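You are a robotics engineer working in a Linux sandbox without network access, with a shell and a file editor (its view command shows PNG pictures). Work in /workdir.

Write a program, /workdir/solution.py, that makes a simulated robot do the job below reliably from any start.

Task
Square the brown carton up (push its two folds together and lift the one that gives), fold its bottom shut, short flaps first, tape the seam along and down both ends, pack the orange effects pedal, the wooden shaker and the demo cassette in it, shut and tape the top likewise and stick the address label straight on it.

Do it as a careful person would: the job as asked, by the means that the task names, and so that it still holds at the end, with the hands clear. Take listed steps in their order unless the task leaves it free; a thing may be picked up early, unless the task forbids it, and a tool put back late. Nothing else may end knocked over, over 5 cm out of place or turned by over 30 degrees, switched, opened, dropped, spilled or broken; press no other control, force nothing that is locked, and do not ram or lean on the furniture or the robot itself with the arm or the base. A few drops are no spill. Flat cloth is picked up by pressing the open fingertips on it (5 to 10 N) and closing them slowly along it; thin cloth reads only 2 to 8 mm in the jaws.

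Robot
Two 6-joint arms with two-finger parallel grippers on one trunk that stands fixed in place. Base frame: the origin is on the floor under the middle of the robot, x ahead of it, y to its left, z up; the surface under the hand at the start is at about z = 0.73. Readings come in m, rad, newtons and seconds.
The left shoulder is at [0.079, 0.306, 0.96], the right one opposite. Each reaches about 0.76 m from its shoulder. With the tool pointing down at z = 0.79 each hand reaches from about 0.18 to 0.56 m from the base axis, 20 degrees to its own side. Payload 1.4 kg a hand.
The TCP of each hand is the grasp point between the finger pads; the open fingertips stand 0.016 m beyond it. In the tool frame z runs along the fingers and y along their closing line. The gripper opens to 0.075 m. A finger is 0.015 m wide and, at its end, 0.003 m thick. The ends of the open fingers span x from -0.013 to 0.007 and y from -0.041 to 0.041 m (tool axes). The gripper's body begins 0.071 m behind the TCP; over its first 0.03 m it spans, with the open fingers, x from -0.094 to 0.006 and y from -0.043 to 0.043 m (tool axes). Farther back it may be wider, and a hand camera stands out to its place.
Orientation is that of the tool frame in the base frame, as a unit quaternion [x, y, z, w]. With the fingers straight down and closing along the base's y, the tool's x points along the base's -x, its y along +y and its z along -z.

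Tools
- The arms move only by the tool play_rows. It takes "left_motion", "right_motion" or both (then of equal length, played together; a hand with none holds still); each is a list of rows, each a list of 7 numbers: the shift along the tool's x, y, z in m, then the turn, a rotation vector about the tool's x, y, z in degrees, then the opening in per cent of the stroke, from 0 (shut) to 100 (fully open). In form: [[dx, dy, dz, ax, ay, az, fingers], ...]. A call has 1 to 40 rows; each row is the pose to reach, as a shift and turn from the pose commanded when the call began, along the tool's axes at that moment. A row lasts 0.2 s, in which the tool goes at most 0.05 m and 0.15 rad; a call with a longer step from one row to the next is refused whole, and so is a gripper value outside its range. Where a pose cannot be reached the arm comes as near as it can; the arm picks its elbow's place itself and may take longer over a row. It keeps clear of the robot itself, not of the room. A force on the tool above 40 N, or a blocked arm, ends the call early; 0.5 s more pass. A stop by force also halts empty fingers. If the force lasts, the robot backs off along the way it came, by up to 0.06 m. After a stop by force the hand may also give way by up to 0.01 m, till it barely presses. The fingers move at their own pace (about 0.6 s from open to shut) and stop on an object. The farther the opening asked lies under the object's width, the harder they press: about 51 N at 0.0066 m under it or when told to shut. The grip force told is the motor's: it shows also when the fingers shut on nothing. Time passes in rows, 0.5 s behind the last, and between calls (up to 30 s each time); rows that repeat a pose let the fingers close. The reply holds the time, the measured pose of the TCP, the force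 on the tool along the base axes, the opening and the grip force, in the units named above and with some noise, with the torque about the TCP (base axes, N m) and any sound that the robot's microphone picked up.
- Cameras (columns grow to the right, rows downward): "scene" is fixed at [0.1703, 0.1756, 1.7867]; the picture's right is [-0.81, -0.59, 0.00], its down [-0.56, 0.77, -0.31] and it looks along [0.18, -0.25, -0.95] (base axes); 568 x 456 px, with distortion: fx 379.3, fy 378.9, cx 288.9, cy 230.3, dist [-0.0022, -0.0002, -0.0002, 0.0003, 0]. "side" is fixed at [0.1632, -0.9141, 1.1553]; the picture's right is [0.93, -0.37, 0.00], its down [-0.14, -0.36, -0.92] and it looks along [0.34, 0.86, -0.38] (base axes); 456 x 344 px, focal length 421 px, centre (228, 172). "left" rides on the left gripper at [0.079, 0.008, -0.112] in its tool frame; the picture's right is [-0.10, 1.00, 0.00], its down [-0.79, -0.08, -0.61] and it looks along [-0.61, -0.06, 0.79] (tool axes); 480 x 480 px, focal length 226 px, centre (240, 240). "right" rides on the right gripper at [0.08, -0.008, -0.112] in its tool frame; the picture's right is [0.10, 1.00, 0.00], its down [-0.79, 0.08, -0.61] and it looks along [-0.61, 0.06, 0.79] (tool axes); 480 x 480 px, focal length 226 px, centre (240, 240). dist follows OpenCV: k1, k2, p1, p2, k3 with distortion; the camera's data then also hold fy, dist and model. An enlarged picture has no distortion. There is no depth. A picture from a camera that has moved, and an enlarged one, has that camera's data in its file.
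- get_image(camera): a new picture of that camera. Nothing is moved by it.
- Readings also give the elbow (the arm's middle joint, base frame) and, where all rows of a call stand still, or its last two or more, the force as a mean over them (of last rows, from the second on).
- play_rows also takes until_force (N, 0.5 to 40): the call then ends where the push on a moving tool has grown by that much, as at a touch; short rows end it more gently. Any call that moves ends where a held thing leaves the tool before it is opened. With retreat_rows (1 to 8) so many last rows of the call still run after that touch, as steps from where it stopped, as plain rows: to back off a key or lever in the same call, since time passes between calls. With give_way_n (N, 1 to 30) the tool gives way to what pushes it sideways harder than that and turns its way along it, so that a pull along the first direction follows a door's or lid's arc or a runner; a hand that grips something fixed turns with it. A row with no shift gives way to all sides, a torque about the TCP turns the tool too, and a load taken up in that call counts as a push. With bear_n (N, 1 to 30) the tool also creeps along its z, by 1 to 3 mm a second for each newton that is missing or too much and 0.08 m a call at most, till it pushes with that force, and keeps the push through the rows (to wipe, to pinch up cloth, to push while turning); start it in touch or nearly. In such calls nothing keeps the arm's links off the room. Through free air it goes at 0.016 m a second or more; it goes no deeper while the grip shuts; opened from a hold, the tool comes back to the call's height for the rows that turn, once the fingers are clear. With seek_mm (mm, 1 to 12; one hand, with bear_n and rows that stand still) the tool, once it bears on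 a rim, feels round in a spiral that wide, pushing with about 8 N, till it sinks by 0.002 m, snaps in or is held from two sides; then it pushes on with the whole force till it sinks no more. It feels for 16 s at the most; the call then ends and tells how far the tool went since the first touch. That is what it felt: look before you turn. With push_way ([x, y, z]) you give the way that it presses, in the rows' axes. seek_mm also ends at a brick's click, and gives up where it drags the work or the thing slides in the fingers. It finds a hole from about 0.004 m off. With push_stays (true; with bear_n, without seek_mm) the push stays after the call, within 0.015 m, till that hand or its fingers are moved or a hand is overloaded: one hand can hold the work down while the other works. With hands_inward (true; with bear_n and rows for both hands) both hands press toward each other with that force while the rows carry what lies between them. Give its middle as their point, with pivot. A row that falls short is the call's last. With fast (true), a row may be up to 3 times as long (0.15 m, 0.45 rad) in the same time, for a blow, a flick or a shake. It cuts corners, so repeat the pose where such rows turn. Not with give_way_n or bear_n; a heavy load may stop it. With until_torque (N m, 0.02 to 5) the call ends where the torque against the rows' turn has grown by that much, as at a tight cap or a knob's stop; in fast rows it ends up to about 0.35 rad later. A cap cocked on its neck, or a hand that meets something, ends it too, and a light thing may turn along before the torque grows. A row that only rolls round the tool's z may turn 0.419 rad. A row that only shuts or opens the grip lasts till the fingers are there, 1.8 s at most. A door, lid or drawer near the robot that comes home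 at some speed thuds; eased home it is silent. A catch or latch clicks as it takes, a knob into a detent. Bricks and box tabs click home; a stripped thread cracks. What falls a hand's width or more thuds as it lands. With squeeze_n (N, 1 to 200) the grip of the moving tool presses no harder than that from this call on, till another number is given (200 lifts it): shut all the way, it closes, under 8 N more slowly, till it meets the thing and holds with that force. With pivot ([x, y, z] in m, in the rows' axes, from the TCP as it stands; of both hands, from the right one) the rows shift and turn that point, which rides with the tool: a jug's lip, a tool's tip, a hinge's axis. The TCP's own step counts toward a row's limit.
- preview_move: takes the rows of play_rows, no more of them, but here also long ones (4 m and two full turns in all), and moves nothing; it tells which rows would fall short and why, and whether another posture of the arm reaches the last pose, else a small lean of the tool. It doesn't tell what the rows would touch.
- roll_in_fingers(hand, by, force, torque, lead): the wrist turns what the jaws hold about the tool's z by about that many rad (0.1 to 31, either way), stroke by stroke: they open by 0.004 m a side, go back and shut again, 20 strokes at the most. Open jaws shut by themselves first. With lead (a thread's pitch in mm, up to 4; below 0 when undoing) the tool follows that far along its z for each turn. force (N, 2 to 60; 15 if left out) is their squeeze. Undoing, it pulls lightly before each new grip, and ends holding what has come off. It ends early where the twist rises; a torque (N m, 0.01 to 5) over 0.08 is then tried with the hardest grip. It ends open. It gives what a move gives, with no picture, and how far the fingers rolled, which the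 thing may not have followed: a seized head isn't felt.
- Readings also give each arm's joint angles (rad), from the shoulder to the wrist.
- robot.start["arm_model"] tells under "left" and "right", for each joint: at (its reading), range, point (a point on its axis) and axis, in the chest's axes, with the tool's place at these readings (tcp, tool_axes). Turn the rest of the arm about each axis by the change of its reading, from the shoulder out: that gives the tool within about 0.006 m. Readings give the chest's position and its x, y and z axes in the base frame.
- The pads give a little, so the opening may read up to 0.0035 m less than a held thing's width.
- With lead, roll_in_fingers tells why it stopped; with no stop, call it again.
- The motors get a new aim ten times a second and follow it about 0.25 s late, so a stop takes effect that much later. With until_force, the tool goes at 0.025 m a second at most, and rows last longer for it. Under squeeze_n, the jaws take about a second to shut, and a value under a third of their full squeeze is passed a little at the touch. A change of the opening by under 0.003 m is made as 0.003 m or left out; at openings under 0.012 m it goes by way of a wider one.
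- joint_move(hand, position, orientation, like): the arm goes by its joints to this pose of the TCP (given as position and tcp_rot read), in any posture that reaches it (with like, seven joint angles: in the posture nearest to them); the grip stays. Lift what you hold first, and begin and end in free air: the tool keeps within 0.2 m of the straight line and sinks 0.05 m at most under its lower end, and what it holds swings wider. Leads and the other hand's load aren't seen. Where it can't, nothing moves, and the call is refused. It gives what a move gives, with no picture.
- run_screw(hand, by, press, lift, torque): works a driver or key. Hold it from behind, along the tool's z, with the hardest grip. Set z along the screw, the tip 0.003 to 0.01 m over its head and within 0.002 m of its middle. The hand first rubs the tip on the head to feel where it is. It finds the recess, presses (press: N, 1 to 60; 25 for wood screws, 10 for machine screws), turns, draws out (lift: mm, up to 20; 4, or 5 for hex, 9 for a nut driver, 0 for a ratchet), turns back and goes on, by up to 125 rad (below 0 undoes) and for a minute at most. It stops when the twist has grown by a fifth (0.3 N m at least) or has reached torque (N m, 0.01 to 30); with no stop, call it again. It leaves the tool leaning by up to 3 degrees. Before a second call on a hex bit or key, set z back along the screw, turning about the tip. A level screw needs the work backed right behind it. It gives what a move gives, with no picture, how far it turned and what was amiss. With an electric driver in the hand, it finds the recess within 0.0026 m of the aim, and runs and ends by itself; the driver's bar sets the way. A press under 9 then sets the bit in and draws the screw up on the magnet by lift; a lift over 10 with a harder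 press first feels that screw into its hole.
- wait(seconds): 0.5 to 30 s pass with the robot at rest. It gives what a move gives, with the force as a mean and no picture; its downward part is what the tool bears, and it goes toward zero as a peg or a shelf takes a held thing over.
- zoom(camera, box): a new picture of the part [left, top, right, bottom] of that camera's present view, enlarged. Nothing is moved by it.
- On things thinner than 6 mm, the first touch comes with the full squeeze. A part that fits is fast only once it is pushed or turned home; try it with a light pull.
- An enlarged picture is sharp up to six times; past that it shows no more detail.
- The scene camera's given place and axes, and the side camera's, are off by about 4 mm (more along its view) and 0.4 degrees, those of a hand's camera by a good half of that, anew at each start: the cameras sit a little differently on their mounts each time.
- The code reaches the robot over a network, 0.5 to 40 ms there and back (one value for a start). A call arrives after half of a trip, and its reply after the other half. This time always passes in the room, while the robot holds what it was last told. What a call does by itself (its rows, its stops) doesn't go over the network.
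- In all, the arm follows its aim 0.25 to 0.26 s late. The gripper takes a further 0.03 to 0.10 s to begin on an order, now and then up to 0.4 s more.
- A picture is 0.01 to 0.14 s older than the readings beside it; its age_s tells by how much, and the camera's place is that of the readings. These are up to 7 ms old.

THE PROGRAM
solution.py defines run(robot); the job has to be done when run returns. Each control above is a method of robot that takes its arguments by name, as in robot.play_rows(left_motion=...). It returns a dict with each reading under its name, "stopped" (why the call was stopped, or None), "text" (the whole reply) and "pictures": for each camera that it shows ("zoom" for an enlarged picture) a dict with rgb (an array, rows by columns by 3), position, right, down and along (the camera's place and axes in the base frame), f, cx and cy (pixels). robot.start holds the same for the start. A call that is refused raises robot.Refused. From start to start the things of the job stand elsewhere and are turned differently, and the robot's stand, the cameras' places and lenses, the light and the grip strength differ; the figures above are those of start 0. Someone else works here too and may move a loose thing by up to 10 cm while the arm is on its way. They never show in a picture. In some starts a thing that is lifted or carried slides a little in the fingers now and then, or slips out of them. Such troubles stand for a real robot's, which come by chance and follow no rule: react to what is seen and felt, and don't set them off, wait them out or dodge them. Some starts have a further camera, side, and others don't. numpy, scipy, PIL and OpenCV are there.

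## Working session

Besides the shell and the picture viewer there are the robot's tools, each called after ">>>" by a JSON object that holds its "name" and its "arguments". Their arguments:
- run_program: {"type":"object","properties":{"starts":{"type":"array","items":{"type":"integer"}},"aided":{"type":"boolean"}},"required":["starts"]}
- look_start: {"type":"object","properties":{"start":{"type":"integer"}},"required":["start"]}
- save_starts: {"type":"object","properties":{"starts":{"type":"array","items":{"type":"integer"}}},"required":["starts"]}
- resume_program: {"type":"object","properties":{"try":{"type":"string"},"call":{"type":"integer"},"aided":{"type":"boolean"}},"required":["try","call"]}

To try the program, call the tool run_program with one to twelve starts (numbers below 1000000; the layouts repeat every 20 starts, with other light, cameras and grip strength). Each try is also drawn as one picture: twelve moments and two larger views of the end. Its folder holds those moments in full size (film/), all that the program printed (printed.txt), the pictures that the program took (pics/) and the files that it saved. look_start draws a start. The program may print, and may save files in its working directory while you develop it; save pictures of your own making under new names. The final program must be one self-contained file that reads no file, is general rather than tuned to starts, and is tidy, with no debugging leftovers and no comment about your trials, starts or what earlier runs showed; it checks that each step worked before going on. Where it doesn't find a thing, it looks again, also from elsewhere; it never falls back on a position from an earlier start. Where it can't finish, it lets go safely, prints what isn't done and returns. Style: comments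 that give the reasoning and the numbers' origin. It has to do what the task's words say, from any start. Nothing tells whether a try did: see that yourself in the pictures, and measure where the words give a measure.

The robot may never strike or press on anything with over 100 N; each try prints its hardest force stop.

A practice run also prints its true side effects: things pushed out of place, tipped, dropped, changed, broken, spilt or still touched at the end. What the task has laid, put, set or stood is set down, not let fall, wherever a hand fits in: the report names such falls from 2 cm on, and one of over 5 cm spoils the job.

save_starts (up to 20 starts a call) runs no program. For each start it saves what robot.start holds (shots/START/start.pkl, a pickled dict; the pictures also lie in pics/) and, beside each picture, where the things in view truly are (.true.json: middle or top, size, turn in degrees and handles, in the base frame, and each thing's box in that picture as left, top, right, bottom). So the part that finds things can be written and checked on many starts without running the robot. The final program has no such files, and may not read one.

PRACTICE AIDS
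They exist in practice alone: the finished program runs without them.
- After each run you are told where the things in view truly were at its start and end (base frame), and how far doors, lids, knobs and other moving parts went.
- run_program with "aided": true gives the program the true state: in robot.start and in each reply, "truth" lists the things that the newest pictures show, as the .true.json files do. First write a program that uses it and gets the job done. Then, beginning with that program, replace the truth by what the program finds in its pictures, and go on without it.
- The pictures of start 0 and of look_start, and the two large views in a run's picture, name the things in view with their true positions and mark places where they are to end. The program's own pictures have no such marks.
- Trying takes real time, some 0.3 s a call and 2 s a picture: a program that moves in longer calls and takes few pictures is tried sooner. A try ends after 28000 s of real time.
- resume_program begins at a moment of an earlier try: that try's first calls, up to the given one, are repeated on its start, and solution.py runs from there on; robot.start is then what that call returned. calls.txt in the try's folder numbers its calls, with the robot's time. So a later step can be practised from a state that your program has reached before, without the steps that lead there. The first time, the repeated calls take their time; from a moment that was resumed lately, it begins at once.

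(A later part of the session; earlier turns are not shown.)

```bash
cd /workdir; cat src/q_job.py; cat t/r7.py; cat go.sh tr.sh; cat t/ed.py
```

```text
from p_label import *


class Worker(Labeller):
    """The whole job."""

    def steps(self):
        """Each step goes on from whatever it finds, so it can be tried again."""
        return [("find the things", self.survey),
                ("square the carton up", lambda: (self.reserve((FIRST_TOP, SECOND_TOP)), self.square())),
                ("stand it up", lambda: self.stand((FIRST_TOP, SECOND_TOP))),
                ("fold its bottom shut", self.shut),
                ("tape the bottom", self.seal),
                ("turn it over", self.turn_over),
                *[(f"pack the {name}", lambda name=name: self.pack(self.things[name])) for name in STOWAGE],
                ("fold its top shut", self.shut),
                ("tape the top", self.seal),
                ("stick the label on", self.label),
                ("put the tape gun back", self.tidy)]

    def shut(self):
        if self.carton.sealed and not self.carton.folded:
            self.bring_to_work((SECOND_TOP,))
        self.close()
        self.bring_to_work((self.carton.top(),))

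    def tidy(self):
        """Lay the tape gun where it was found, or as near to that as the carton lets it."""
        gun = self.things["tape gun"]
        self.find(gun)
        far, angle = gun.frame.gap(gun.home)
        if far > 0.025 or angle > 15 * DEG:
            shifts = flat_pose(*grid((-0.02, 0, 0.02), (-0.02, 0, 0.02), (-15, 0, 15)))
            frames = gun.home * Pose(shifts.p - BENCH * UP, shifts.R)
            frames = frames[self.has_room(gun, frames)]
            self.shift(gun, frames, -10 * np.linalg.norm(frames.p - gun.home.p, axis=1) - np.abs(bearing((gun.home.inv() * frames).R[..., 0])) / 50)
        for hand in HANDS:
            self.park(hand, self.obstacles(), np.vstack(self.carton.shape()))

    def withdraw(self):
        """Set down what the hands hold, and take them clear."""
        for hand in HANDS:
            if hand not in self.held:
                now = self.pose(hand)
                self.move({hand: [now] + [self.width(hand) + 0.01] * 3 + [now * Pose(-0.04 * UP)]}, speed=0.06, squeeze_n=200)
                self.load[hand] = np.zeros((0, 4))
                self.park(hand, self.obstacles(), WORK_AREA)
        for hand, (thing, _) in list(self.held.items()):
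            if self.width(hand) < 0.01:
                self.lost(hand)
            else:
                self.put(hand, self.last_seen)

    def attempt(self, step):
        """Try a step up to four times; returns what went wrong the last time, or None."""
        carton, failure, self.least_ease = self.carton, None, 0.0
        for _ in range(4):
            try:
                if failure:
                    self.withdraw()
                    if carton.frame is not None:
                        self.track("flat", "lying", "standing")
                if isinstance(failure, Cramped):
                    self.least_ease -= 0.1
                    if carton.stance == "standing":
                        self.drag(*self.work_places((carton.top(),)))
                    elif carton.stance == "flat":
                        self.lay_out()
                step()
                return None
            except Exception as trouble:  # whatever it is, the hands must not be left in the work
                log("TROUBLE", traceback.format_exc()[-700:])  #D
                failure = trouble
        return failure


def run(robot):
    worker = Worker(robot)
    steps = worker.steps()
    for k, (_, step) in enumerate(steps):
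        failure = worker.attempt(step)
        if failure:
            worker.attempt(worker.withdraw)
            print(f"Stopped, because {failure}. Not done: " + "; ".join(name for name, _ in steps[k:]) + ".")
            return
    print("The carton is packed, taped and labelled.")
from r6 import *
import q_job
from q_job import *
q_job.traceback=traceback
class Dev(Worker):
    def __init__(s,r): super().__init__(r); B[0]=s
TAGS='survey square stand close1 seal1 turn pedal shaker cassette close2 seal2 label tidy'.split()
def stage(k):
    def f(b):
        bad=b.attempt(b.steps()[k][1])
        if k==0: errors(b)
        if k==8: inside(b,'all')
        if bad: raise bad
    return f
STEPS=[(t,stage(k)) for k,t in enumerate(TAGS)]
def run(robot): stages(robot,Dev,STEPS)
#!/bin/bash
# go.sh module [seconds] : make solution.py a stub that runs t/<module>.run, with a watchdog
cat > /workdir/solution.py <<EOT
import sys, os, threading
sys.path[:0]=['/workdir/t','/workdir/src']
sys.dont_write_bytecode=True
_t=threading.Timer(${2:-1500},lambda: os._exit(3)); _t.daemon=True; _t.start()
from $1 import run
EOT
#!/bin/bash
# tr.sh [run]: marks and each distinct trouble (with the functions it came from)
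n=${1:-$(ls -d /workdir/runs/*/ | sort | tail -1 | xargs basename | cut -c1-3)}
for d in /workdir/runs/${n}_*; do echo "== $(basename $d): $(awk '{printf "%s:%s ",$1,$2}' $d/marks.txt 2>/dev/null)"
awk '/^\[[0-9]+ t=/{c=$1} /^TROUBLE/{f=""} /^  File/{f=f" "$NF} /^[A-Za-z_.]*(Failed|Slipped|Error|Refused|Exception)/{n=split(f,a," "); print "  ",c,a[n-2],a[n-1],a[n],substr($0,1,110); f=""}' $d/log.txt | awk '{k=$0; sub(/^ *\[[0-9]+/,"",k); if(!(k in s)){s[k]=1; print}}' | head -${2:-4}; done
def sub(p,*pairs):
    p='/workdir/src/'+p; s=open(p).read()
    for a,b in pairs:
        if isinstance(a,tuple): i=s.index(a[0]); a=s[i:s.index(a[1],i)] if a[1] else s[i:]
        assert s.count(a)==1,(p,a,s.count(a))
        s=s.replace(a,b)
    open(p,'w').write(s)
```

```bash
cd /workdir; cat src/g_things.py; cat src/h_survey.py
```

```text
from f_look import *


def disc(x, y, radius, z0, z1):
    rim = vec(x, y, 0) + radius * heading(np.arange(0, 360, 15))
    return np.vstack([rim + z0 * UP, rim + z1 * UP])


def upright(length, width, height):
    return span((-length / 2, length / 2), (-width / 2, width / 2), (0, height))


def place_of(frame):
    return np.r_[frame.p[:2], bearing(frame.R[:, 0])]


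class Thing:
    """A rigid thing, known by its colours and its shape. Its frame has z up and lies on the bench.

    The first colour is its own mark; the others are further ones, or what its edges blur into.
    `hulls` are the convex parts that have these colours, `blocks` all that it fills.
    """

    berth = 0.0  # the further room that it needs from the moving carton
    bother = 0.8  # what it counts against a plan if it has to be put aside
    least_match = 0.65

    def __init__(self, name, colours, hulls, blocks):
        self.name, self.colours, self.hulls, self.blocks = name, colours, hulls, blocks
        self.frame = self.home = None  # where it is (None in a hand or in the carton), and where it was first seen

    def shape(self, frame=None):
        return [(frame or self.frame)(hull) for hull in self.hulls]

    def solid(self, frame=None):
        return [block.within(frame or self.frame, self.name) for block in self.blocks]

    def middle(self, frame=None):
        return (frame or self.frame)(np.vstack(self.hulls).mean(0))

    def evidence(self, picture, ignore):
        """Evidence of the thing's colours, with its print and knobs filled in and the `ignore` hulls left out."""
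        evidence = picture.evidence(*self.colours)
        if ignore:
            evidence = evidence * (silhouette(picture.view, ignore) == 0)
        inside = ndimage.binary_fill_holes(evidence > 0) & (picture.evidence("bench") <= 0)
        return np.where(inside, np.abs(evidence), evidence)

    def fit(self, pictures, guess, ignore=(), steps=(0.012, 0.012, 10), rounds=3):
        """The best place near `guess` (x, y, degrees), and how well it matches in the best picture."""
        maps = [self.evidence(picture, ignore) for picture in pictures]

        def score(place):
            shape = self.shape(flat_pose(*place))
            return sum(covered(picture.view, evidence, shape) for picture, evidence in zip(pictures, maps))

        place = best_fit(score, guess, steps, rounds)
        shape = self.shape(flat_pose(*place))
        return place, max(agreement(picture.view, evidence, shape) for picture, evidence in zip(pictures, maps))

    def candidates(self, picture, allowed, ignore=()):
        """(place, match) wherever the picture may show the thing, the best first; allowed(point) limits the search."""
        view, evidence, found = picture.view, self.evidence(picture, ignore), []
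        middle, mark = np.vstack(self.hulls).mean(0), picture.evidence(self.colours[0]) > 0

        def merit(fit):
            shape = self.shape(flat_pose(*fit[0]))
            on_another = any(cv2.pointPolygonTest(cv2.convexHull(np.float32(hull[:, :2])), part.mean(0)[:2].tolist(), False) > 0
                             for hull in ignore for part in shape)
            return fit[1] + 2 * covered(view, evidence, shape) / (silhouette(view, shape).sum() + 1) - 0.5 * on_another

        for pixels in blobs(ndimage.binary_opening(evidence > 0), 12)[:25]:
            point = view.hit(pixels.mean(0), BENCH + middle[2])
            if not allowed(point) or mark[pixels[:, 1], pixels[:, 0]].mean() < 0.08:
                continue
            # A patch may be the whole thing or its first part alone.
            for centre in np.unique([middle, self.hulls[0].mean(0)], axis=0):
                places = [np.r_[(point - turn(UP, angle) @ centre)[:2], angle] for angle in range(0, 360, 20)]
                shapes = [self.shape(flat_pose(*place)) for place in places]
                if 0.2 < len(pixels) / (silhouette(view, shapes[0]).sum() + 1) < 4:
                    scores = np.array([covered(view, evidence, shape) for shape in shapes])
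                    peaks = np.flatnonzero(scores == ndimage.maximum_filter1d(scores, 5, mode="wrap"))
                    found += [self.fit([picture], places[k], ignore, rounds=2) for k in peaks[np.argsort(-scores[peaks])[:2]]]
        return sorted((fit for fit in found if fit[1] > 0.5), key=merit, reverse=True)

    def hints(self, picture, allowed, ignore=()):
        """Points where a coarse picture has specks of the thing's own colour, the largest first."""
        mark = (picture.evidence(self.colours[0]) > 0) & (self.evidence(picture, ignore) != 0)
        points = [picture.view.hit(pixels.mean(0), BENCH + 0.03) for pixels in blobs(ndimage.binary_dilation(mark, iterations=2), 30)]
        return [point for point in points if allowed(point)]


class Flap:
    """A flap of the standing carton: the middle of its hinge, its wall's outward normal, the hinge's direction."""

    def __init__(self, hinge, out):
        self.hinge, self.out, self.along = hinge, out, np.cross(UP, out)

    def direction(self, angle):
        """From the hinge to the free edge, with the flap folded inward by this angle."""
        return np.multiply.outer(cos(angle), UP) - np.multiply.outer(sin(angle), self.out)

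    def normal(self, angle):
        return self.direction(angle - 90)

    def point(self, angle, radius, off=0.0):
        return self.hinge + radius * self.direction(angle) + off * self.normal(angle)


class Carton(Thing):
    """The carton: flat, lying on a long wall with its open end toward the robot, or standing with that end up.

    Its frame has x along the long walls, to the right. It lies under the lower wall's middle, or the standing
    carton's. The sides are 0 and 1 (short; left and right) and 2 and 3 (long; lower or near, and upper or far).
    """

    def __init__(self):
        super().__init__("carton", ("card",), FLAT, [])
        # The angle between the walls; those of the flaps at the end being worked on, and how many of them have been
        # folded; whether the other end is shut.
        self.reshape(stance="flat", shear=88.0, flaps=np.zeros(4), folded=0, sealed=False)

    def depth(self):
        """From the middle of the walls to the end that isn't being worked on."""
        return RIM + (CARD / 2 if self.sealed else FLAP)

    def panels(self, shear=None, flaps=None):
        """In the carton's frame: the four walls, the four flaps, and those of the other end."""
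        shear, flaps = self.shear if shear is None else shear, self.flaps if flaps is None else flaps
        across, tube = heading(shear), Pose(self.depth() * UP)
        if self.stance != "standing":
            tube = Pose((SHORT * across[0], 0, SHORT * across[1] + CARD / 2), turn(vec(1, 0, 0), 90))
        sides = [(s * vec(LONG, 0, 0), s * across, SHORT, LOW_RIM, 0.071) for s in (-1, 1)]
        sides += [(s * SHORT * across, -s * vec(1, 0, 0), LONG, RIM, 0.103) for s in (-1, 1)]
        walls, ends = [], ([], [])
        for (middle, along, half, rim, flap_half), angle in zip(sides, flaps):
            out = np.cross(along, UP)
            walls.append(Block("wall", tube * Pose(middle, np.column_stack([out, along, UP])), (CARD, 2 * half, 2 * rim)))
            for end, way, bend in zip(ends, (UP, -UP), (angle, 90.0 * self.sealed)):
                line = way * cos(bend) - out * sin(bend)
                frame = Pose(middle + rim * way + FLAP / 2 * line, np.column_stack([np.cross(along, line), along, line]))
                end.append(Block("flap", tube * frame, (CARD, 2 * flap_half, FLAP)))
        return walls + ends[0] + ends[1]

    def reshape(self, **state):
        self.__dict__.update(state)
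        self.hulls = FLAT if self.stance == "flat" else [panel.corners() for panel in self.panels()]
        points = np.vstack(self.hulls)
        self.blocks = [span(*np.column_stack([points.min(0), points.max(0)]))]

    def parts(self, which=range(8), **state):
        """Some of the panels, in the base frame."""
        panels = self.panels(**state)
        return [panels[k].within(self.frame) for k in which]

    def top(self):
        """The standing carton's height with its flaps shut."""
        return self.depth() + RIM + CARD / 2

    def body(self):
        return upright(2 * LONG + CARD, 2 * SHORT + CARD, self.top()).within(self.frame, "carton")

    def flap(self, side, frame=None):
        wall = self.panels()[side].within(frame or self.frame)
        return Flap(wall.frame(0, 0, wall.half[2]), wall.frame.R[:, 0])

    def track(self, picture, ignore):
        """Fit place and shear to a picture, near where they were; returns how well that matches."""
        if self.stance == "flat":
            place, match = self.fit([picture], place_of(self.frame), ignore)
        else:
            evidence = self.evidence(picture, ignore)

            def shape(x, flaps=None):
                return [flat_pose(*x[:3])(panel.corners()) for panel in self.panels(x[3], flaps)]

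            x = best_fit(lambda x: covered(picture.view, evidence, shape(x)), np.r_[place_of(self.frame), self.shear],
                         (0.02, 0.02, 8, 8 * (not self.sealed)), 4)
            place, match = x[:3], agreement(picture.view, evidence, shape(x))
            flaps = self.flaps
            if match < 0.93 and self.stance == "standing" and 0 < flaps.sum() < 360:
                # A flap may not stand as its fold should have left it.
                bent = np.flatnonzero(flaps)

                def angles(values):
                    return np.bincount(bent, np.clip(values, 1, 90), 4)

                flaps = angles(best_fit(lambda values: covered(picture.view, evidence, shape(x, angles(values))), flaps[bent], 25 + 0 * bent))
                match = agreement(picture.view, evidence, shape(x, flaps))
            if match > 0.8:
                self.reshape(shear=x[3], flaps=flaps)
        if match > 0.8:
            self.frame = flat_pose(*place)
        return match

    def guesses(self, picture, stances, allowed, ignore):
        """(match, a carton) for each of these stances on each large patch of card in a picture."""
        view, evidence = picture.view, self.evidence(picture, ignore)
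        patches = [pixels for pixels in blobs(ndimage.binary_opening(evidence > 0, iterations=2), 2000)
                   if allowed(view.hit(pixels.mean(0), BENCH + 0.08))]
        for pixels, stance in itertools.product(patches[:2], stances):
            other = copy.copy(self)
            other.reshape(stance=stance, shear=self.shear if self.sealed else 85.0)
            corners = np.vstack(other.hulls)
            # An open tube shows only thin walls, which fit nothing but their very place; its outline leads there.
            outline = cv2.fillConvexPoly(np.full_like(evidence, -1), cv2.convexHull(pixels.astype(np.int32)), 1)

            def score(place):
                return covered(view, outline, [flat_pose(*place)(corners)])

            point = view.hit(cv2.convexHull(pixels.astype(np.int32))[:, 0].mean(0), BENCH + corners[:, 2].mean())
            places = [np.r_[(point - turn(UP, angle) @ corners.mean(0))[:2], angle] for angle in range(-165, 0, 15)]
            other.frame = flat_pose(*best_fit(score, max(places, key=score), (0.03, 0.03, 10), 2))
            yield other.track(picture, ignore), other


def the_things():
    """The things of the job, with their sizes as measured on pictures. The long side of each is its x."""
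    pedal = Thing("effects pedal", ("orange", "tape", "yellow"), [upright(0.092, 0.039, 0.031).corners()], [upright(0.092, 0.04, 0.039)])
    bar = np.array([(x, 0.0185 * cos(a), 0.018 + 0.0185 * sin(a)) for x in (-0.05, 0.05) for a in range(0, 360, 15)])
    bar[:, 1:] = np.clip((bar[:, 1:] - (0, 0.018)) * 1.13, -0.018, 0.018) + (0, 0.018)  # a square with round corners
    shaker = Thing("shaker", ("wood", "card"), [bar], [upright(0.1, 0.036, 0.036)])
    box = upright(0.109, 0.017, 0.07)
    cassette = Thing("cassette", ("blue", "yellow"), [box.corners()], [box])
    cassette.berth = 0.03  # it stands on edge and falls at a touch, and a sliding carton strays by that much
    cassette.least_match = 0.5  # seen from above, its sides are dull; nothing else is blue
    # The tape gun lies on its side, its handle toward -x and its roller at the far end.
    handle = span((-0.153, -0.023), (-0.029, -0.005), (0.013, 0.045))
    gun = Thing("tape gun", ("red", "tape", "orange"), [disc(0.036, 0.009, 0.054, 0.005, 0.053), handle.corners()],
                [handle, span((-0.018, 0.09), (-0.045, 0.063), (0, 0.058)), span((0.09, 0.155), (-0.065, -0.005), (0, 0.058))])
    gun.bother = 1.2  # it needs the most room, and has to be put back
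    # The label lies on its feeder, 75 mm high, and stands out 23 mm over the front (toward -x).
    sheet = span((-0.057, 0.057), (-0.038, 0.038), (0.0745, 0.0755))
    label = Thing("label", ("white",), [sheet.corners()], [span((-0.034, 0.086), (-0.06, 0.06), (0, 0.075)), sheet])
    return {thing.name: thing for thing in (Carton(), pedal, cassette, gun, label, shaker)}


class Ground:
    """The bench seen from above on a 5 mm grid: its extent, and what else stands on it."""

    STEP = 0.005

    def __init__(self, picture, known):
        xs, ys = np.meshgrid(np.arange(0, 1, self.STEP), np.arange(-0.9, 0.7, self.STEP), indexing="ij")
        self.points = np.stack([xs, ys, 0 * xs + BENCH], -1)
        pixels = picture.view.pixel(self.points).astype(np.float32)

        def from_above(mask):
            return cv2.remap(mask.astype(np.uint8), pixels[..., 0], pixels[..., 1], cv2.INTER_NEAREST) > 0

        green = ndimage.binary_opening(from_above(picture.evidence("bench") > 0), iterations=2)
        seen = ndimage.binary_erosion(from_above(~picture.hidden), iterations=4)
        # The bench is a rectangle. Its corners may be out of sight, so it is laid along the edge that shows best.
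        hull = cv2.convexHull(np.vstack(blobs(green, 400)).astype(np.int32))[:, 0]
        border = ndimage.binary_dilation(green, iterations=2) & seen
        shown = [np.sum(border & (cv2.line(np.zeros(green.shape), a.tolist(), b.tolist(), 1) > 0)) for a, b in zip(hull, np.roll(hull, -1, 0))]
        corners = self.at(hull)
        axes = turn(UP, bearing((np.roll(corners, -1, 0) - corners)[np.argmax(shown)]))[:2, :2]
        (x0, y0), (x1, y1) = (corners @ axes).min(0), (corners @ axes).max(0)
        self.rim = vec((x0, y0), (x1, y0), (x1, y1), (x0, y1)) @ axes.T
        mine = cv2.dilate(silhouette(picture.view, known), np.ones((7, 7), np.uint8)) if known else np.zeros_like(picture.hidden)
        unknown = ~green & seen & from_above(mine == 0) & (self.depth(self.points) > 0.01)
        white = ndimage.binary_closing(from_above(picture.evidence("white") > 0) & unknown, iterations=3)
        self.blocks = [self.sign(self.at(patch)) for patch in blobs(ndimage.binary_opening(white, iterations=2), 500)]
        unknown &= ~ndimage.binary_fill_holes(white) & (self.depth(self.points) > 0.05)  # the robot's head may overlap the edge
        for patch in blobs(ndimage.binary_opening(unknown), 20):
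            (x, y), size, angle = cv2.minAreaRect(self.at(patch))
            if len(patch) < 6000 and not any(block.distance(vec(x, y, BENCH)) < 0.1 for block in self.blocks if block.name == "sign"):
                # The parts of other jobs are low: none of those within reach is over 6 cm.
                self.blocks.append(upright(size[0] + self.STEP, size[1] + self.STEP, 0.06).within(flat_pose(x, y, angle), "part"))
        self.blocks.append(self.beside())

    def beside(self):
        """Room to be left alone off the bench's right end, out of the scene camera's sight: a music stand's desk is there.

        Pictures of the hand's camera put it from 0.33 m behind the bench's front edge and 57 mm off its end.
        """
        corner, far = np.roll(self.rim, -1 - int(self.inside(np.zeros(3)).argmin()), 0)[:2]
        return span((0.31, 0.5), (-0.6, -0.05), (0.14, 0.5)).within(flat_pose(*corner, bearing(far - corner)), "desk")

    def at(self, patch):
        return self.points[patch[:, 1], patch[:, 0], :2].astype(np.float32)

    @staticmethod
    def sign(points):
        """An instruction sheet that stands on its longest edge facing the robot: 0.3 m high, leaning back 30 degrees."""
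        rim = cv2.approxPolyDP(cv2.convexHull(points), 0.012, True)[:, 0].astype(float)
        sides = np.roll(rim, -1, 0) - rim
        k = int(np.argmax(-sides[:, 1]))
        frame = flat_pose(*(rim[k] + sides[k] / 2), bearing(sides[k]) + 90)
        width = np.linalg.norm(sides[k]) / 2 + 0.01
        return span((0, 0.15), (-width, width), (-0.05, 0.31)).within(frame * Pose(R=turn(vec(0, 1, 0), 30)), "sign")

    def inside(self, points):
        """How far points lie inside each of the bench's four edges."""
        sides = unit(np.roll(self.rim, -1, 0) - self.rim)
        inward = np.stack([-sides[:, 1], sides[:, 0]], -1)
        return points[..., :2] @ inward.T - dot(self.rim, inward)

    def depth(self, points):
        return self.inside(points).min(-1)
from g_things import *

BENCH_TOP = span((0.0, 1.2), (-1.0, 1.0), (BENCH - 0.3, BENCH), "bench")
# Before the things are known, the arms keep above all that may lie on the bench.
UNKNOWN = span((0.0, 1.2), (-1.0, 1.0), (BENCH - 0.3, BENCH + 0.09), "low things")
# The part of the bench on which the job's things may lie.
WORK_AREA = np.array([(x, y, BENCH) for x in np.linspace(0.25, 0.65, 6) for y in np.linspace(-0.55, 0.25, 11)])


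def around(point, radius):
    return point + radius * heading(np.arange(0, 360, 45))


class Surveyor(Looker):
    """A robot that finds the job's things and keeps track of them."""

    def __init__(self, robot):
        super().__init__(robot)
        self.things = the_things()
        self.carton = self.things["carton"]
        self.ground = Ground(super().develop("scene", self.lens["scene"]), [])

    def develop(self, camera, data):
        """The floor may have the colour of card; it is darker than a carton that stands out over the bench's edge."""
        picture = super().develop(camera, data)
        if camera == "scene":
            beyond = silhouette(picture.view, [np.c_[self.ground.rim, [BENCH] * 4]]) == 0
            picture.trust[beyond & (picture.light < -0.15) & (picture.evidence("card", "wood") > 0)] = 0
        return picture

    def on_bench(self, *but):
        return [thing for thing in self.things.values() if thing.frame is not None and thing not in but]

    def obstacles(self, *but):
        """All that the arms must keep off, but for the things named."""
        return [BENCH_TOP] + self.ground.blocks + [block for thing in self.on_bench(*but) for block in thing.solid()]

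    def face(self, hand, point, normal):
        """Show a point to the hand's camera, as nearly from along `normal` as there is room for."""
        poses, ease = self.showing(hand, point, self.obstacles())
        way = np.linalg.norm(self.arm[hand].solve(poses)[0] - self.joints(hand), axis=1)
        score = np.minimum(4 * ease, 2) + 2 * unit((poses * CAMERA[hand]).p - point) @ normal - 0.1 * way
        self.move({hand: [0.0]})
        self.travel(hand, poses[int(score.argmax())], self.obstacles())
        self.wait()

    def possible(self, point):
        """Whether one of the job's things can be at this point: on the bench, within reach, not in a sign."""
        signs = [block for block in self.ground.blocks if block.name == "sign"]
        reach = min(np.linalg.norm(point - arm.base) for arm in self.arm.values())
        return self.ground.depth(point) > 0.005 and reach < 0.78 and point[1] < 0.35 and clearance(sized(point, 0)[None], signs) > 0

    def search(self, thing, obstacles):
        """Find a thing with the scene camera: where it was, where its colour shows, and then all over the bench."""
        others = [hull for other in self.on_bench(thing) for hull in other.shape()]
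        radius = 0.07 + np.ptp(np.vstack(thing.hulls), axis=0).max() / 2

        def spots():
            if thing.frame is not None:
                self.clear_view(np.vstack(thing.shape()), obstacles)
                yield thing.middle()
            self.clear_view(WORK_AREA, obstacles)
            yield from thing.hints(self.look(), self.possible, others)[:10]
            yield from (vec(x, y, BENCH) for x in (0.22, 0.37, 0.52, 0.67) for y in np.arange(-0.55, 0.3, 0.16))

        for spot in spots():
            found = thing.candidates(self.look("scene", around(spot, radius)), self.possible, others)
            if found:
                close = self.look("scene", np.vstack(thing.shape(flat_pose(*found[0][0]))))
                place, match = thing.fit([close], found[0][0], others, (0.005, 0.005, 4))
                if match > thing.least_match and self.possible(thing.middle(flat_pose(*place))):
                    thing.frame = flat_pose(*place)
                    # With a whole part of it outside the picture, a thing might be turned any way.
                    view = self.expected("scene")
                    pixels = view.pixel(np.array([hull.mean(0) for hull in thing.shape()]))
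                    return thing is self.carton or ((pixels > 0) & (pixels < view.size)).all()
        return False

    def search_by_hand(self, thing, obstacles):
        """Look for a thing with the hands' cameras, which see behind what hides it from the scene camera."""
        others = [hull for other in self.on_bench(thing) for hull in other.shape()]
        spots = [] if thing.frame is None else [thing.middle()]
        for spot in spots + [vec(0.4, y, BENCH) for y in (-0.15, 0.1, -0.4)]:
            hand = HANDS[int(spot[1] < -0.05)]
            for pose in self.viewpoints(hand, spot, obstacles + [UNKNOWN], 3):
                self.travel(hand, pose, obstacles + [UNKNOWN])
                self.wait()
                picture = self.look(hand)
                found = thing.candidates(picture, self.possible, others)
                if found and found[0][1] > 0.6:
                    thing.frame = flat_pose(*thing.fit([picture], found[0][0], others, (0.005, 0.005, 4))[0])
                    return True
            self.park(hand, obstacles + [UNKNOWN])
        return False

    def find(self, thing, obstacles=None):
        obstacles = self.obstacles() if obstacles is None else obstacles
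        if not (self.search(thing, obstacles) or self.search_by_hand(thing, obstacles)):
            raise Failed(f"the {thing.name} is not to be seen")
        # Carton and label look the same when turned half round; the one lies with x to the right, the other with x ahead.
        if thing is self.carton and thing.frame.R[1, 0] > 0 or thing.name == "label" and thing.frame.R[0, 0] < 0:
            thing.frame = thing.frame.turned(UP, 180, thing.middle())

    def track(self, *stances):
        """Look where the carton has got to. If it isn't as expected, it may also be in one of these other stances."""
        carton = self.carton
        others = [hull for other in self.on_bench(carton) for hull in other.shape()]

        def close_look():
            self.clear_view(np.vstack([np.vstack(carton.shape())[::3], carton.middle()]), self.obstacles())
            points = np.vstack([around(corner, 0.04) for corner in carton.solid()[0].corners()])
            return carton.track(self.look("scene", points), others)

        if close_look() > 0.93:
            return
        self.clear_view(WORK_AREA, self.obstacles())
        wide = self.look("scene", around(carton.middle(), 0.38))
        guesses = [(carton.track(wide, others), carton), *carton.guesses(wide, (carton.stance,) + stances, self.possible, others)]
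        carton.__dict__.update(max(guesses, key=lambda guess: guess[0])[1].__dict__)
        if close_look() < 0.82:
            raise Failed("the carton does not lie or stand as it should")

    def survey(self):
        """Calibrate arms and cameras on the flat carton, then find everything."""
        flat = self.carton
        for h in HANDS:
            self.park(h, [UNKNOWN] + self.ground.blocks, WORK_AREA)
        self.move({h: [0.0] for h in HANDS})
        self.ground = Ground(self.look(), [])
        rough = [UNKNOWN] + self.ground.blocks
        for _ in range(3):
            self.find(flat, rough)
            before, shots = flat.frame, []
            for h in HANDS:
                for pose in self.viewpoints(h, flat.middle(), rough, 6):
                    self.travel(h, pose, rough)
                    self.wait()
                    shots.append((h, self.joints(h), *border_map(self.look(h))))
                self.park(h, rough, WORK_AREA)
            self.find(flat, rough)
            if before.gap(flat.frame)[0] > 0.004:
                continue  # someone has moved it in between
            shots.append(("scene", None, *border_map(self.look("scene", np.vstack(flat.shape())))))
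            told = {h: self.read[h].chain(self.arm[h].solve(self.cmd[h])[0])[0] for h in HANDS}
            place, share = self.calibrate(place_of(flat.frame), shots)
            self.cmd = {h: self.correction(h, self.read[h].solve(told[h])[0]) * told[h] for h in HANDS}
            if share > 0.5:
                break
        else:
            raise Failed("the cameras could not be calibrated")
        flat.frame = flat_pose(*place)
        for thing in list(self.things.values())[1:]:
            self.find(thing, rough)
            thing.home = thing.frame
        self.clear_view(WORK_AREA, rough)
        self.ground = Ground(self.look(), [np.vstack([block.corners() for block in thing.solid()]) for thing in self.on_bench()])
```

```bash
cd /workdir; grep -h "flaps hold it up" runs/*/log.txt | awk '{print $5, $6,$7,$8,$9,$10}' | sort -n | uniq -c | awk '$0 !~ /90\. 90\. 90\. 90/' | head -50; grep "flaps hold it up" runs/*/log.txt | grep -v "90. 90. 90. 90" | awk '$5<10'
```

```text
      1 3.0 [84. 90. 66. 15.] 
      2 11.0 [90. 74. 49. 49.] 
      7 12.0 [90. 74. 49. 49.] 
      3 13.0 [90. 74. 49. 49.] 
      1 13.0 [90. 76. 49. 49.] 
      1 13.0 [90. 80. 49. 49.] 
      1 14.0 [82. 86. 48. 48.] 
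      9 14.0 [90. 74. 49. 49.] 
      2 14.0 [90. 76. 49. 49.] 
      1 14.0 [90. 78. 49. 49.] 
      1 14.0 [90. 82. 49. 47.] 
      1 15.0 [90. 64. 63. 45.] 
      8 15.0 [90. 74. 49. 49.] 
      1 15.0 [90. 75. 49. 49.] 
      1 15.0 [90. 78. 49. 49.] 
      2 16.0 [90. 74. 49. 49.] 
      1 16.0 [90. 82. 49. 49.] 
      1 17.0 [90. 74. 49. 49.] 
runs/105_start9/log.txt:flaps hold it up 3.0 [84. 90. 66. 15.]
```

```bash
cd /workdir; cat t/dry.py; cat t/f3.py; python3 t/f3.py '10[05]' 3 | tail -40
```

```text
"""Planning-only run: python3 dry.py layout[:seed] ...   (V=1 for the whole log)"""
import os
os.environ['OPENBLAS_NUM_THREADS']=os.environ['OMP_NUM_THREADS']='1'
from ckl import *
import traceback, copy, resource
import q_job
from q_job import *
q_job.traceback=traceback
V=int(os.environ.get('V',0))
OUT=[]
def P(f): x=place_of(f); return f'({x[0]*1000:.0f},{x[1]*1000:.0f},{x[2]:.0f})'
def lg(*a):
    if V>1 or V and a[0] in('arrange','places','fold','spread','stand','anchor','holder','stow','label','swing'): print('    ',*a)
    if a[0]=='shift': OUT.append(f'{a[1][-6:]}:{a[2][0]}{a[3]}->({a[5][0]*1000:.0f},{a[5][1]*1000:.0f},{a[5][2]:.0f})')
    if a[0]=='TROUBLE': OUT.append('TROUBLE:'+a[1].strip().split('\n')[-1][-40:])
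    if a[0]=='uncover': OUT.append(f'uncover{a[1]}/{a[2]}/{a[3]}')
    if a[0]=='spread': OUT.append(f'spread{a[4]},{a[5]},{a[6]}')
    if a[0]=='drag': OUT.append(f'drag->({a[2][0]*1000:.0f},{a[2][1]*1000:.0f},{a[2][2]:.0f})')
    if a[0]=='arrange' and a[2]<0.2: OUT.append(f'[{sys._getframe(2).f_code.co_name} {a[2]}]')
    if a[0]=='anchor' and a[1][0]<0.1: OUT.append(f'[anchor {a[1][0]}]')
    if a[0]=='holder' and a[1]<0.2: OUT.append(f'[holder {a[1]}]')
    if a[0]=='stow' and a[4]<0.2: OUT.append(f'[stow {a[4]}]')
builtins.log=lg; builtins.carton_truth=lambda b:''
_push=Kinematics.pushing
class Dry(Worker):
    def move(s,paths,**o):
        paths={h:[getattr(p,'true',p) for p in (v if isinstance(v,(list,tuple)) else [v])] for h,v in paths.items()}
        return super().move(paths,**o)
    def force(s,h): return vec(0,0,5)
    def land(s,h,p): s.move({h:p}); return 0.0
    def allowed(s,p): return True
    def taped(s): s.tape_look=vec(2,0); return True
    def seam_contrast(s): return np.zeros((5,2))
    def labelled(s): return True
    def look(s,*a): return types.SimpleNamespace(view=types.SimpleNamespace(rgb=0))
    def hold_shut(s,top):
        try: super().hold_shut(top)
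        except Failed as e:
            if 'held shut' not in str(e): raise
    def on_feeder(s): return False
    def jog(s,mm,deg):
        c=s.carton; c.frame=c.frame*Pose(np.r_[s.noise.normal(size=2)*mm/1000*s.nz,0],turn(UP,s.noise.normal()*deg*s.nz))
    def spread(s,q): super().spread(q); s.jog(8,3)
    def stand_up(s,*a): super().stand_up(*a); s.jog(8,3)
    def fold(s,k,t): r=super().fold(k,t); s.jog(5,2); return r
    def tape(s): super().tape(); s.jog(8,3)
    def swing(s,p):
        super().swing(p); s.jog(8,2)
        if s.lie: s.carton.frame*=Pose((0,-0.11,0)); s.carton.reshape(stance='lying')
def pushing(self,pose,*loads):
    c=_push(self,pose,*loads); c.true=pose; return c
Kinematics.pushing=pushing
def state(n):
    run,ground,things=pickle.load(open(f'/workdir/st/{n}.pkl','rb'))
    b=load(run,'survey',Dry); b.ground,b.things,b.carton=ground,things,things['carton']; things['tape gun'].bother=1.2; ground.blocks.append(ground.beside()); return b
def why(b,hand,pose,opening,near):
    arm=b.arm[hand]; q,m=arm.solve(pose); balls=arm_balls(arm,q,b.carried(hand,opening))
    r={f"{o.name}.{i}:":float(clearance(balls,[o])/0.03) for i,o in enumerate(b.fixed()+b.trunk)}; r['core']=float(b.body_gap(hand,q)/0.03)
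    r[f'joint{np.minimum(q-arm.low,arm.high-q).argmin()}']=float(m/0.35); r['near']=float(b.ease(hand,pose,[],[BENCH_TOP]+near,opening))+1e-6
    k=min(r,key=r.get); return f'{hand[0]}:{k}{r[k]:.2f}'
_arr=Handler.arrange
def arr(s,stations,liking,*sw):
    worth,ease=s.judge(stations,*sw); k=int((worth+liking).argmax())
    if ease[k]<0.15: OUT.append('{'+' '.join(why(s,h,p[k],w,n) for h,p,w,n in stations)+('' if not sw else ' swept '+str(min((round(float(clearance(sw[0][sw[1][k] if sw[1:] else k],[o]))/0.03,2),o.name) for o in s.fixed()+s.trunk)))+'}')
    return _arr(s,stations,liking,*sw)
Handler.arrange=arr
_tv=Mover.travel
def tv(s,hand,goal,obstacles,speed=0.24):
    try: return _tv(s,hand,goal,obstacles,speed)
    except Failed:
        for p in (s.cmd[hand],goal):
            q,m=s.arm[hand].solve(p); B=arm_balls(s.arm[hand],q,s.carried(hand))
            r=sorted((round(1000*float(clearance(B,[o]))),o.name) for o in list(obstacles)+s.trunk+[s.other(hand)])
            OUT.append(f'<{np.round(q,1)} m{m:.2f} {r[:2]} core {1000*s.body_gap(hand,q):.0f}>')
        raise
Mover.travel=tv
TAGS='survey square stand close1 seal1 turn pedal shaker cassette close2 seal2 label tidy'.split()
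def dry(n,seed=0,upto=None):
    b=state(n)
    if b is None: return
    b.noise=np.random.default_rng(seed); b.nz=seed>0; b.lie=seed%3==2; t=time.time(); OUT.clear(); ok=True
    if V: print({k:P(v.frame) for k,v in b.things.items()})
    for tag,(_,step) in list(zip(TAGS,b.steps()))[1:]:
        if tag==upto: return b
        m=len(OUT)
        if V: print('  ',tag)
        try:
            e=b.attempt(step)
            if e: raise e
        except Exception as e:
            OUT.append('FAILED '+' '.join(f.name for f in traceback.extract_tb(e.__traceback__)[-4:])+': '+str(e)); ok=False
            if V: traceback.print_exc()
        if tag in('stand','turn') or not ok: OUT.append('@'+P(b.carton.frame))
        if len(OUT)>m: OUT.insert(m,'|'+tag)
        if not ok: break
    print(f'{n}:{seed} {"ok" if ok else "BAD"} {time.time()-t:.0f}s {resource.getrusage(0).ru_maxrss//1024}MB',*OUT,flush=True)
    return b
def one(a): dry(*map(int,a.split(':')))
if __name__=='__main__':
    from multiprocessing import Pool
    with Pool(2,maxtasksperchild=1) as p: p.map(one,sys.argv[1:],1)
import re,glob,sys,numpy as np
side=sys.argv[2] if len(sys.argv)>2 else '3'
for f in sorted(glob.glob(f'/workdir/runs/{sys.argv[1]}*/log.txt')):
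    L=open(f).read().split('\n'); end='b'
    for i,l in enumerate(L):
        if 'MARK turn' in l: end='t'
        if l.startswith('fold '+side):
            P=[]; 
            for m in L[i+1:i+40]:
                if ' track ' in m or m.startswith('fold'): break
                g=re.search(r' push (\d+) (\d+) (\S+) (\S+) w .*?\] (th=.*?) \[(\S+), (\S+), \S+\] (\S+)',m)
                if g:
                    a=re.search((('b' if side=='3' else 'f')+end+'f')+r'=(\S+)',g[5]); P.append((int(g[1]),int(g[2]),int(g[3]),int(g[4]),int(a[1]) if a else 0,float(g[6]),float(g[7]),int(g[8])))
            if not P: continue
            P=np.array(P); last={int(p[0]):p for p in P}
            print(f.split('/')[3][:3]+'_'+f.split('/')[3][9:],end,l[7:8],re.sub(r' +',' ',l[l.index('['):]),'n',len(P),' '.join(f'{a}:{p[4]:.0f}({p[2]:.0f},{p[3]:.0f})' for a,p in last.items() if a in(25,40,55,68,91)),f'slid {1000*np.linalg.norm(P[-1,5:7]-P[0,5:7]):.0f} {P[-1,7]-P[0,7]:.0f} at {P[0,5]:.2f} {P[0,7]:.0f}')
100_0 b r [ 1. 10. -0.08] n 10 25:14(4,-1) 40:39(-5,-5) 55:55(-3,-5) 68:73(-6,-10) 91:90(-2,-4) slid 10 0 at 0.34 -64
100_0 t r [ 1. 10. -0.08] n 8 25:50(1,-6) 40:50(1,-6) 55:50(1,-8) 68:50(-2,-7) 91:50(1,-4) slid 6 -2 at 0.50 -60
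100_1 b l [ 1. -20. 0.08] n 10 25:16(3,1) 40:39(-4,-2) 55:57(-3,-6) 68:73(-1,-8) 91:90(4,0) slid 8 -1 at 0.31 -62
100_1 t l [ 1. -20. 0.08] n 10 25:51(-1,-3) 40:51(-2,-7) 55:51(1,-7) 68:51(5,-10) 91:51(7,0) slid 3 1 at 0.49 -61
100_12 b l [ 1. -20. 0.02] n 9 25:17(1,-1) 40:36(-3,-1) 55:56(-3,-5) 68:66(2,-5) 91:90(6,-1) slid 10 0 at 0.31 -61
100_12 t l [ 1. -10. 0.08] n 8 25:50(-4,-7) 40:50(1,-6) 55:50(1,-6) 68:50(2,-5) 91:50(5,-3) slid 5 1 at 0.47 -65
100_13 b r [ 1. 0. -0.08] n 10 25:14(4,-2) 40:45(-8,-11) 55:55(-4,-7) 68:69(-5,-9) 91:90(-2,-6) slid 11 -2 at 0.32 -55
100_13 t l [ 1. -20. 0.06] n 9 25:50(-5,-5) 40:50(1,-3) 55:50(1,-5) 68:50(1,-13) 91:50(6,-1) slid 4 2 at 0.50 -58
100_2 b l [ 1. -20. 0.06] n 8 25:18(0,0) 40:33(2,3) 55:55(-3,-4) 68:73(-3,-7) 91:90(2,0) slid 9 1 at 0.36 -65
100_4 b l [ 1. -20. 0.02] n 9 25:18(0,1) 40:45(-7,-7) 55:56(-2,-4) 68:78(-2,-12) 91:90(4,0) slid 9 0 at 0.29 -57
100_4 t l [ 1. -20. 0.06] n 10 25:50(-6,-6) 40:50(-2,-6) 55:50(1,-6) 68:50(2,-13) 91:50(6,-2) slid 4 1 at 0.48 -59
100_6 b l [ 1. -20. 0.08] n 9 25:14(3,1) 40:42(-5,-5) 55:56(-2,-5) 68:78(-2,-13) 91:90(4,-2) slid 9 -1 at 0.34 -54
100_6 t r [ 1. 10. -0.08] n 8 25:50(0,-7) 40:50(1,-7) 55:50(0,-7) 68:50(0,-5) 91:50(2,-3) slid 6 -2 at 0.50 -57
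100_7 b r [ 1. 0. -0.08] n 10 25:13(3,-1) 40:52(-11,-17) 55:54(-4,-8) 68:65(-5,-7) 91:90(-2,-5) slid 13 -1 at 0.31 -62
100_7 t r [ 1. 0. -0.02] n 8 25:50(-1,-6) 40:50(-4,-11) 55:50(-1,-8) 68:50(-4,-8) 91:50(-1,-5) slid 10 -1 at 0.48 -59
100_9 b r [ 1. 10. -0.08] n 13 25:13(4,-3) 40:16(7,6) 55:52(-5,-6) 68:55(1,-2) 91:88(6,-4) slid 14 -1 at 0.29 -69
105_11 b l [ 1. -20. 0.06] n 10 25:18(-1,1) 40:45(-7,-6) 55:58(-3,-5) 68:76(-2,-10) 91:90(4,0) slid 7 0 at 0.32 -65
105_11 t r [ 1. 0. -0.02] n 8 25:50(-1,-7) 40:50(-3,-10) 55:50(-2,-7) 68:50(-2,-7) 91:50(1,-6) slid 10 0 at 0.48 -52
105_14 b l [ 1. -20. 0.08] n 9 25:16(2,1) 40:46(-8,-9) 55:58(-3,-6) 68:77(-3,-12) 91:90(2,-2) slid 9 0 at 0.31 -70
105_14 t r [ 1. 10. -0.08] n 8 25:50(1,-5) 40:50(1,-5) 55:50(0,-7) 68:50(1,-5) 91:50(3,-1) slid 6 -2 at 0.50 -55
105_16 b r [ 1. 0. -0.08] n 10 25:14(3,-1) 40:28(0,3) 55:53(-5,-4) 68:39(-18,-17) 91:24(-5,-6) slid 57 -11 at 0.29 -68
105_18 b l [ 1. -20. 0.08] n 10 25:15(-1,2) 40:59(-16,-21) 55:58(-3,-7) 68:78(-2,-12) 91:90(4,0) slid 5 -1 at 0.38 -52
105_18 t l [ 1. -20. 0.06] n 10 25:51(-5,-6) 40:51(-1,-7) 55:50(1,-8) 68:50(4,-10) 91:50(9,-1) slid 2 0 at 0.47 -60
105_19 b l [ 1. -20. 0.08] n 9 25:18(1,0) 40:53(-11,-16) 55:58(-1,-6) 68:80(-1,-13) 91:90(5,0) slid 9 -2 at 0.34 -53
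105_19 t l [ 1. -20. 0.08] n 10 25:50(-2,-5) 40:50(1,-5) 55:50(1,-7) 68:50(3,-8) 91:50(7,-1) slid 3 1 at 0.49 -61
105_2 b l [ 1. -20. 0.08] n 9 25:16(2,1) 40:51(-10,-13) 55:57(-2,-5) 68:78(-3,-11) 91:90(5,0) slid 9 -1 at 0.34 -55
105_2 t l [ 1. -20. 0.08] n 10 25:50(-6,-7) 40:50(-2,-6) 55:50(1,-7) 68:50(1,-12) 91:50(6,-1) slid 4 1 at 0.54 -53
105_33 b r [ 1. 0. -0.08] n 9 25:16(3,2) 40:41(-4,-3) 55:57(-4,-4) 68:77(-10,-12) 91:90(-4,-2) slid 11 -1 at 0.33 -54
105_33 t l [ 1. -20. 0.06] n 9 25:50(-2,-5) 40:50(2,-4) 55:50(2,-7) 68:50(3,-12) 91:50(7,-3) slid 2 1 at 0.47 -61
105_43 b r [ 1. 0. -0.08] n 13 25:14(1,-2) 40:17(5,6) 55:54(-7,-8) 68:58(-2,-4) 91:28(-6,-8) slid 62 -10 at 0.32 -64
105_43 b l [ 1. -20. 0.08] n 9 25:29(0,-4) 40:40(3,-4) 55:56(0,-10) 68:63(7,-5) 91:90(7,-3) slid 10 0 at 0.25 -74
105_43 t r [ 1. 0. -0.08] n 8 25:50(3,-5) 40:50(3,-3) 55:50(-1,-7) 68:50(-4,-9) 91:50(-1,-6) slid 7 -3 at 0.47 -61
105_9 b r [ 1. 10. -0.08] n 10 25:14(2,-3) 40:32(-1,-2) 55:48(-1,-1) 68:24(-20,-21) 91:23(-5,-21) slid 74 -18 at 0.29 -73
```

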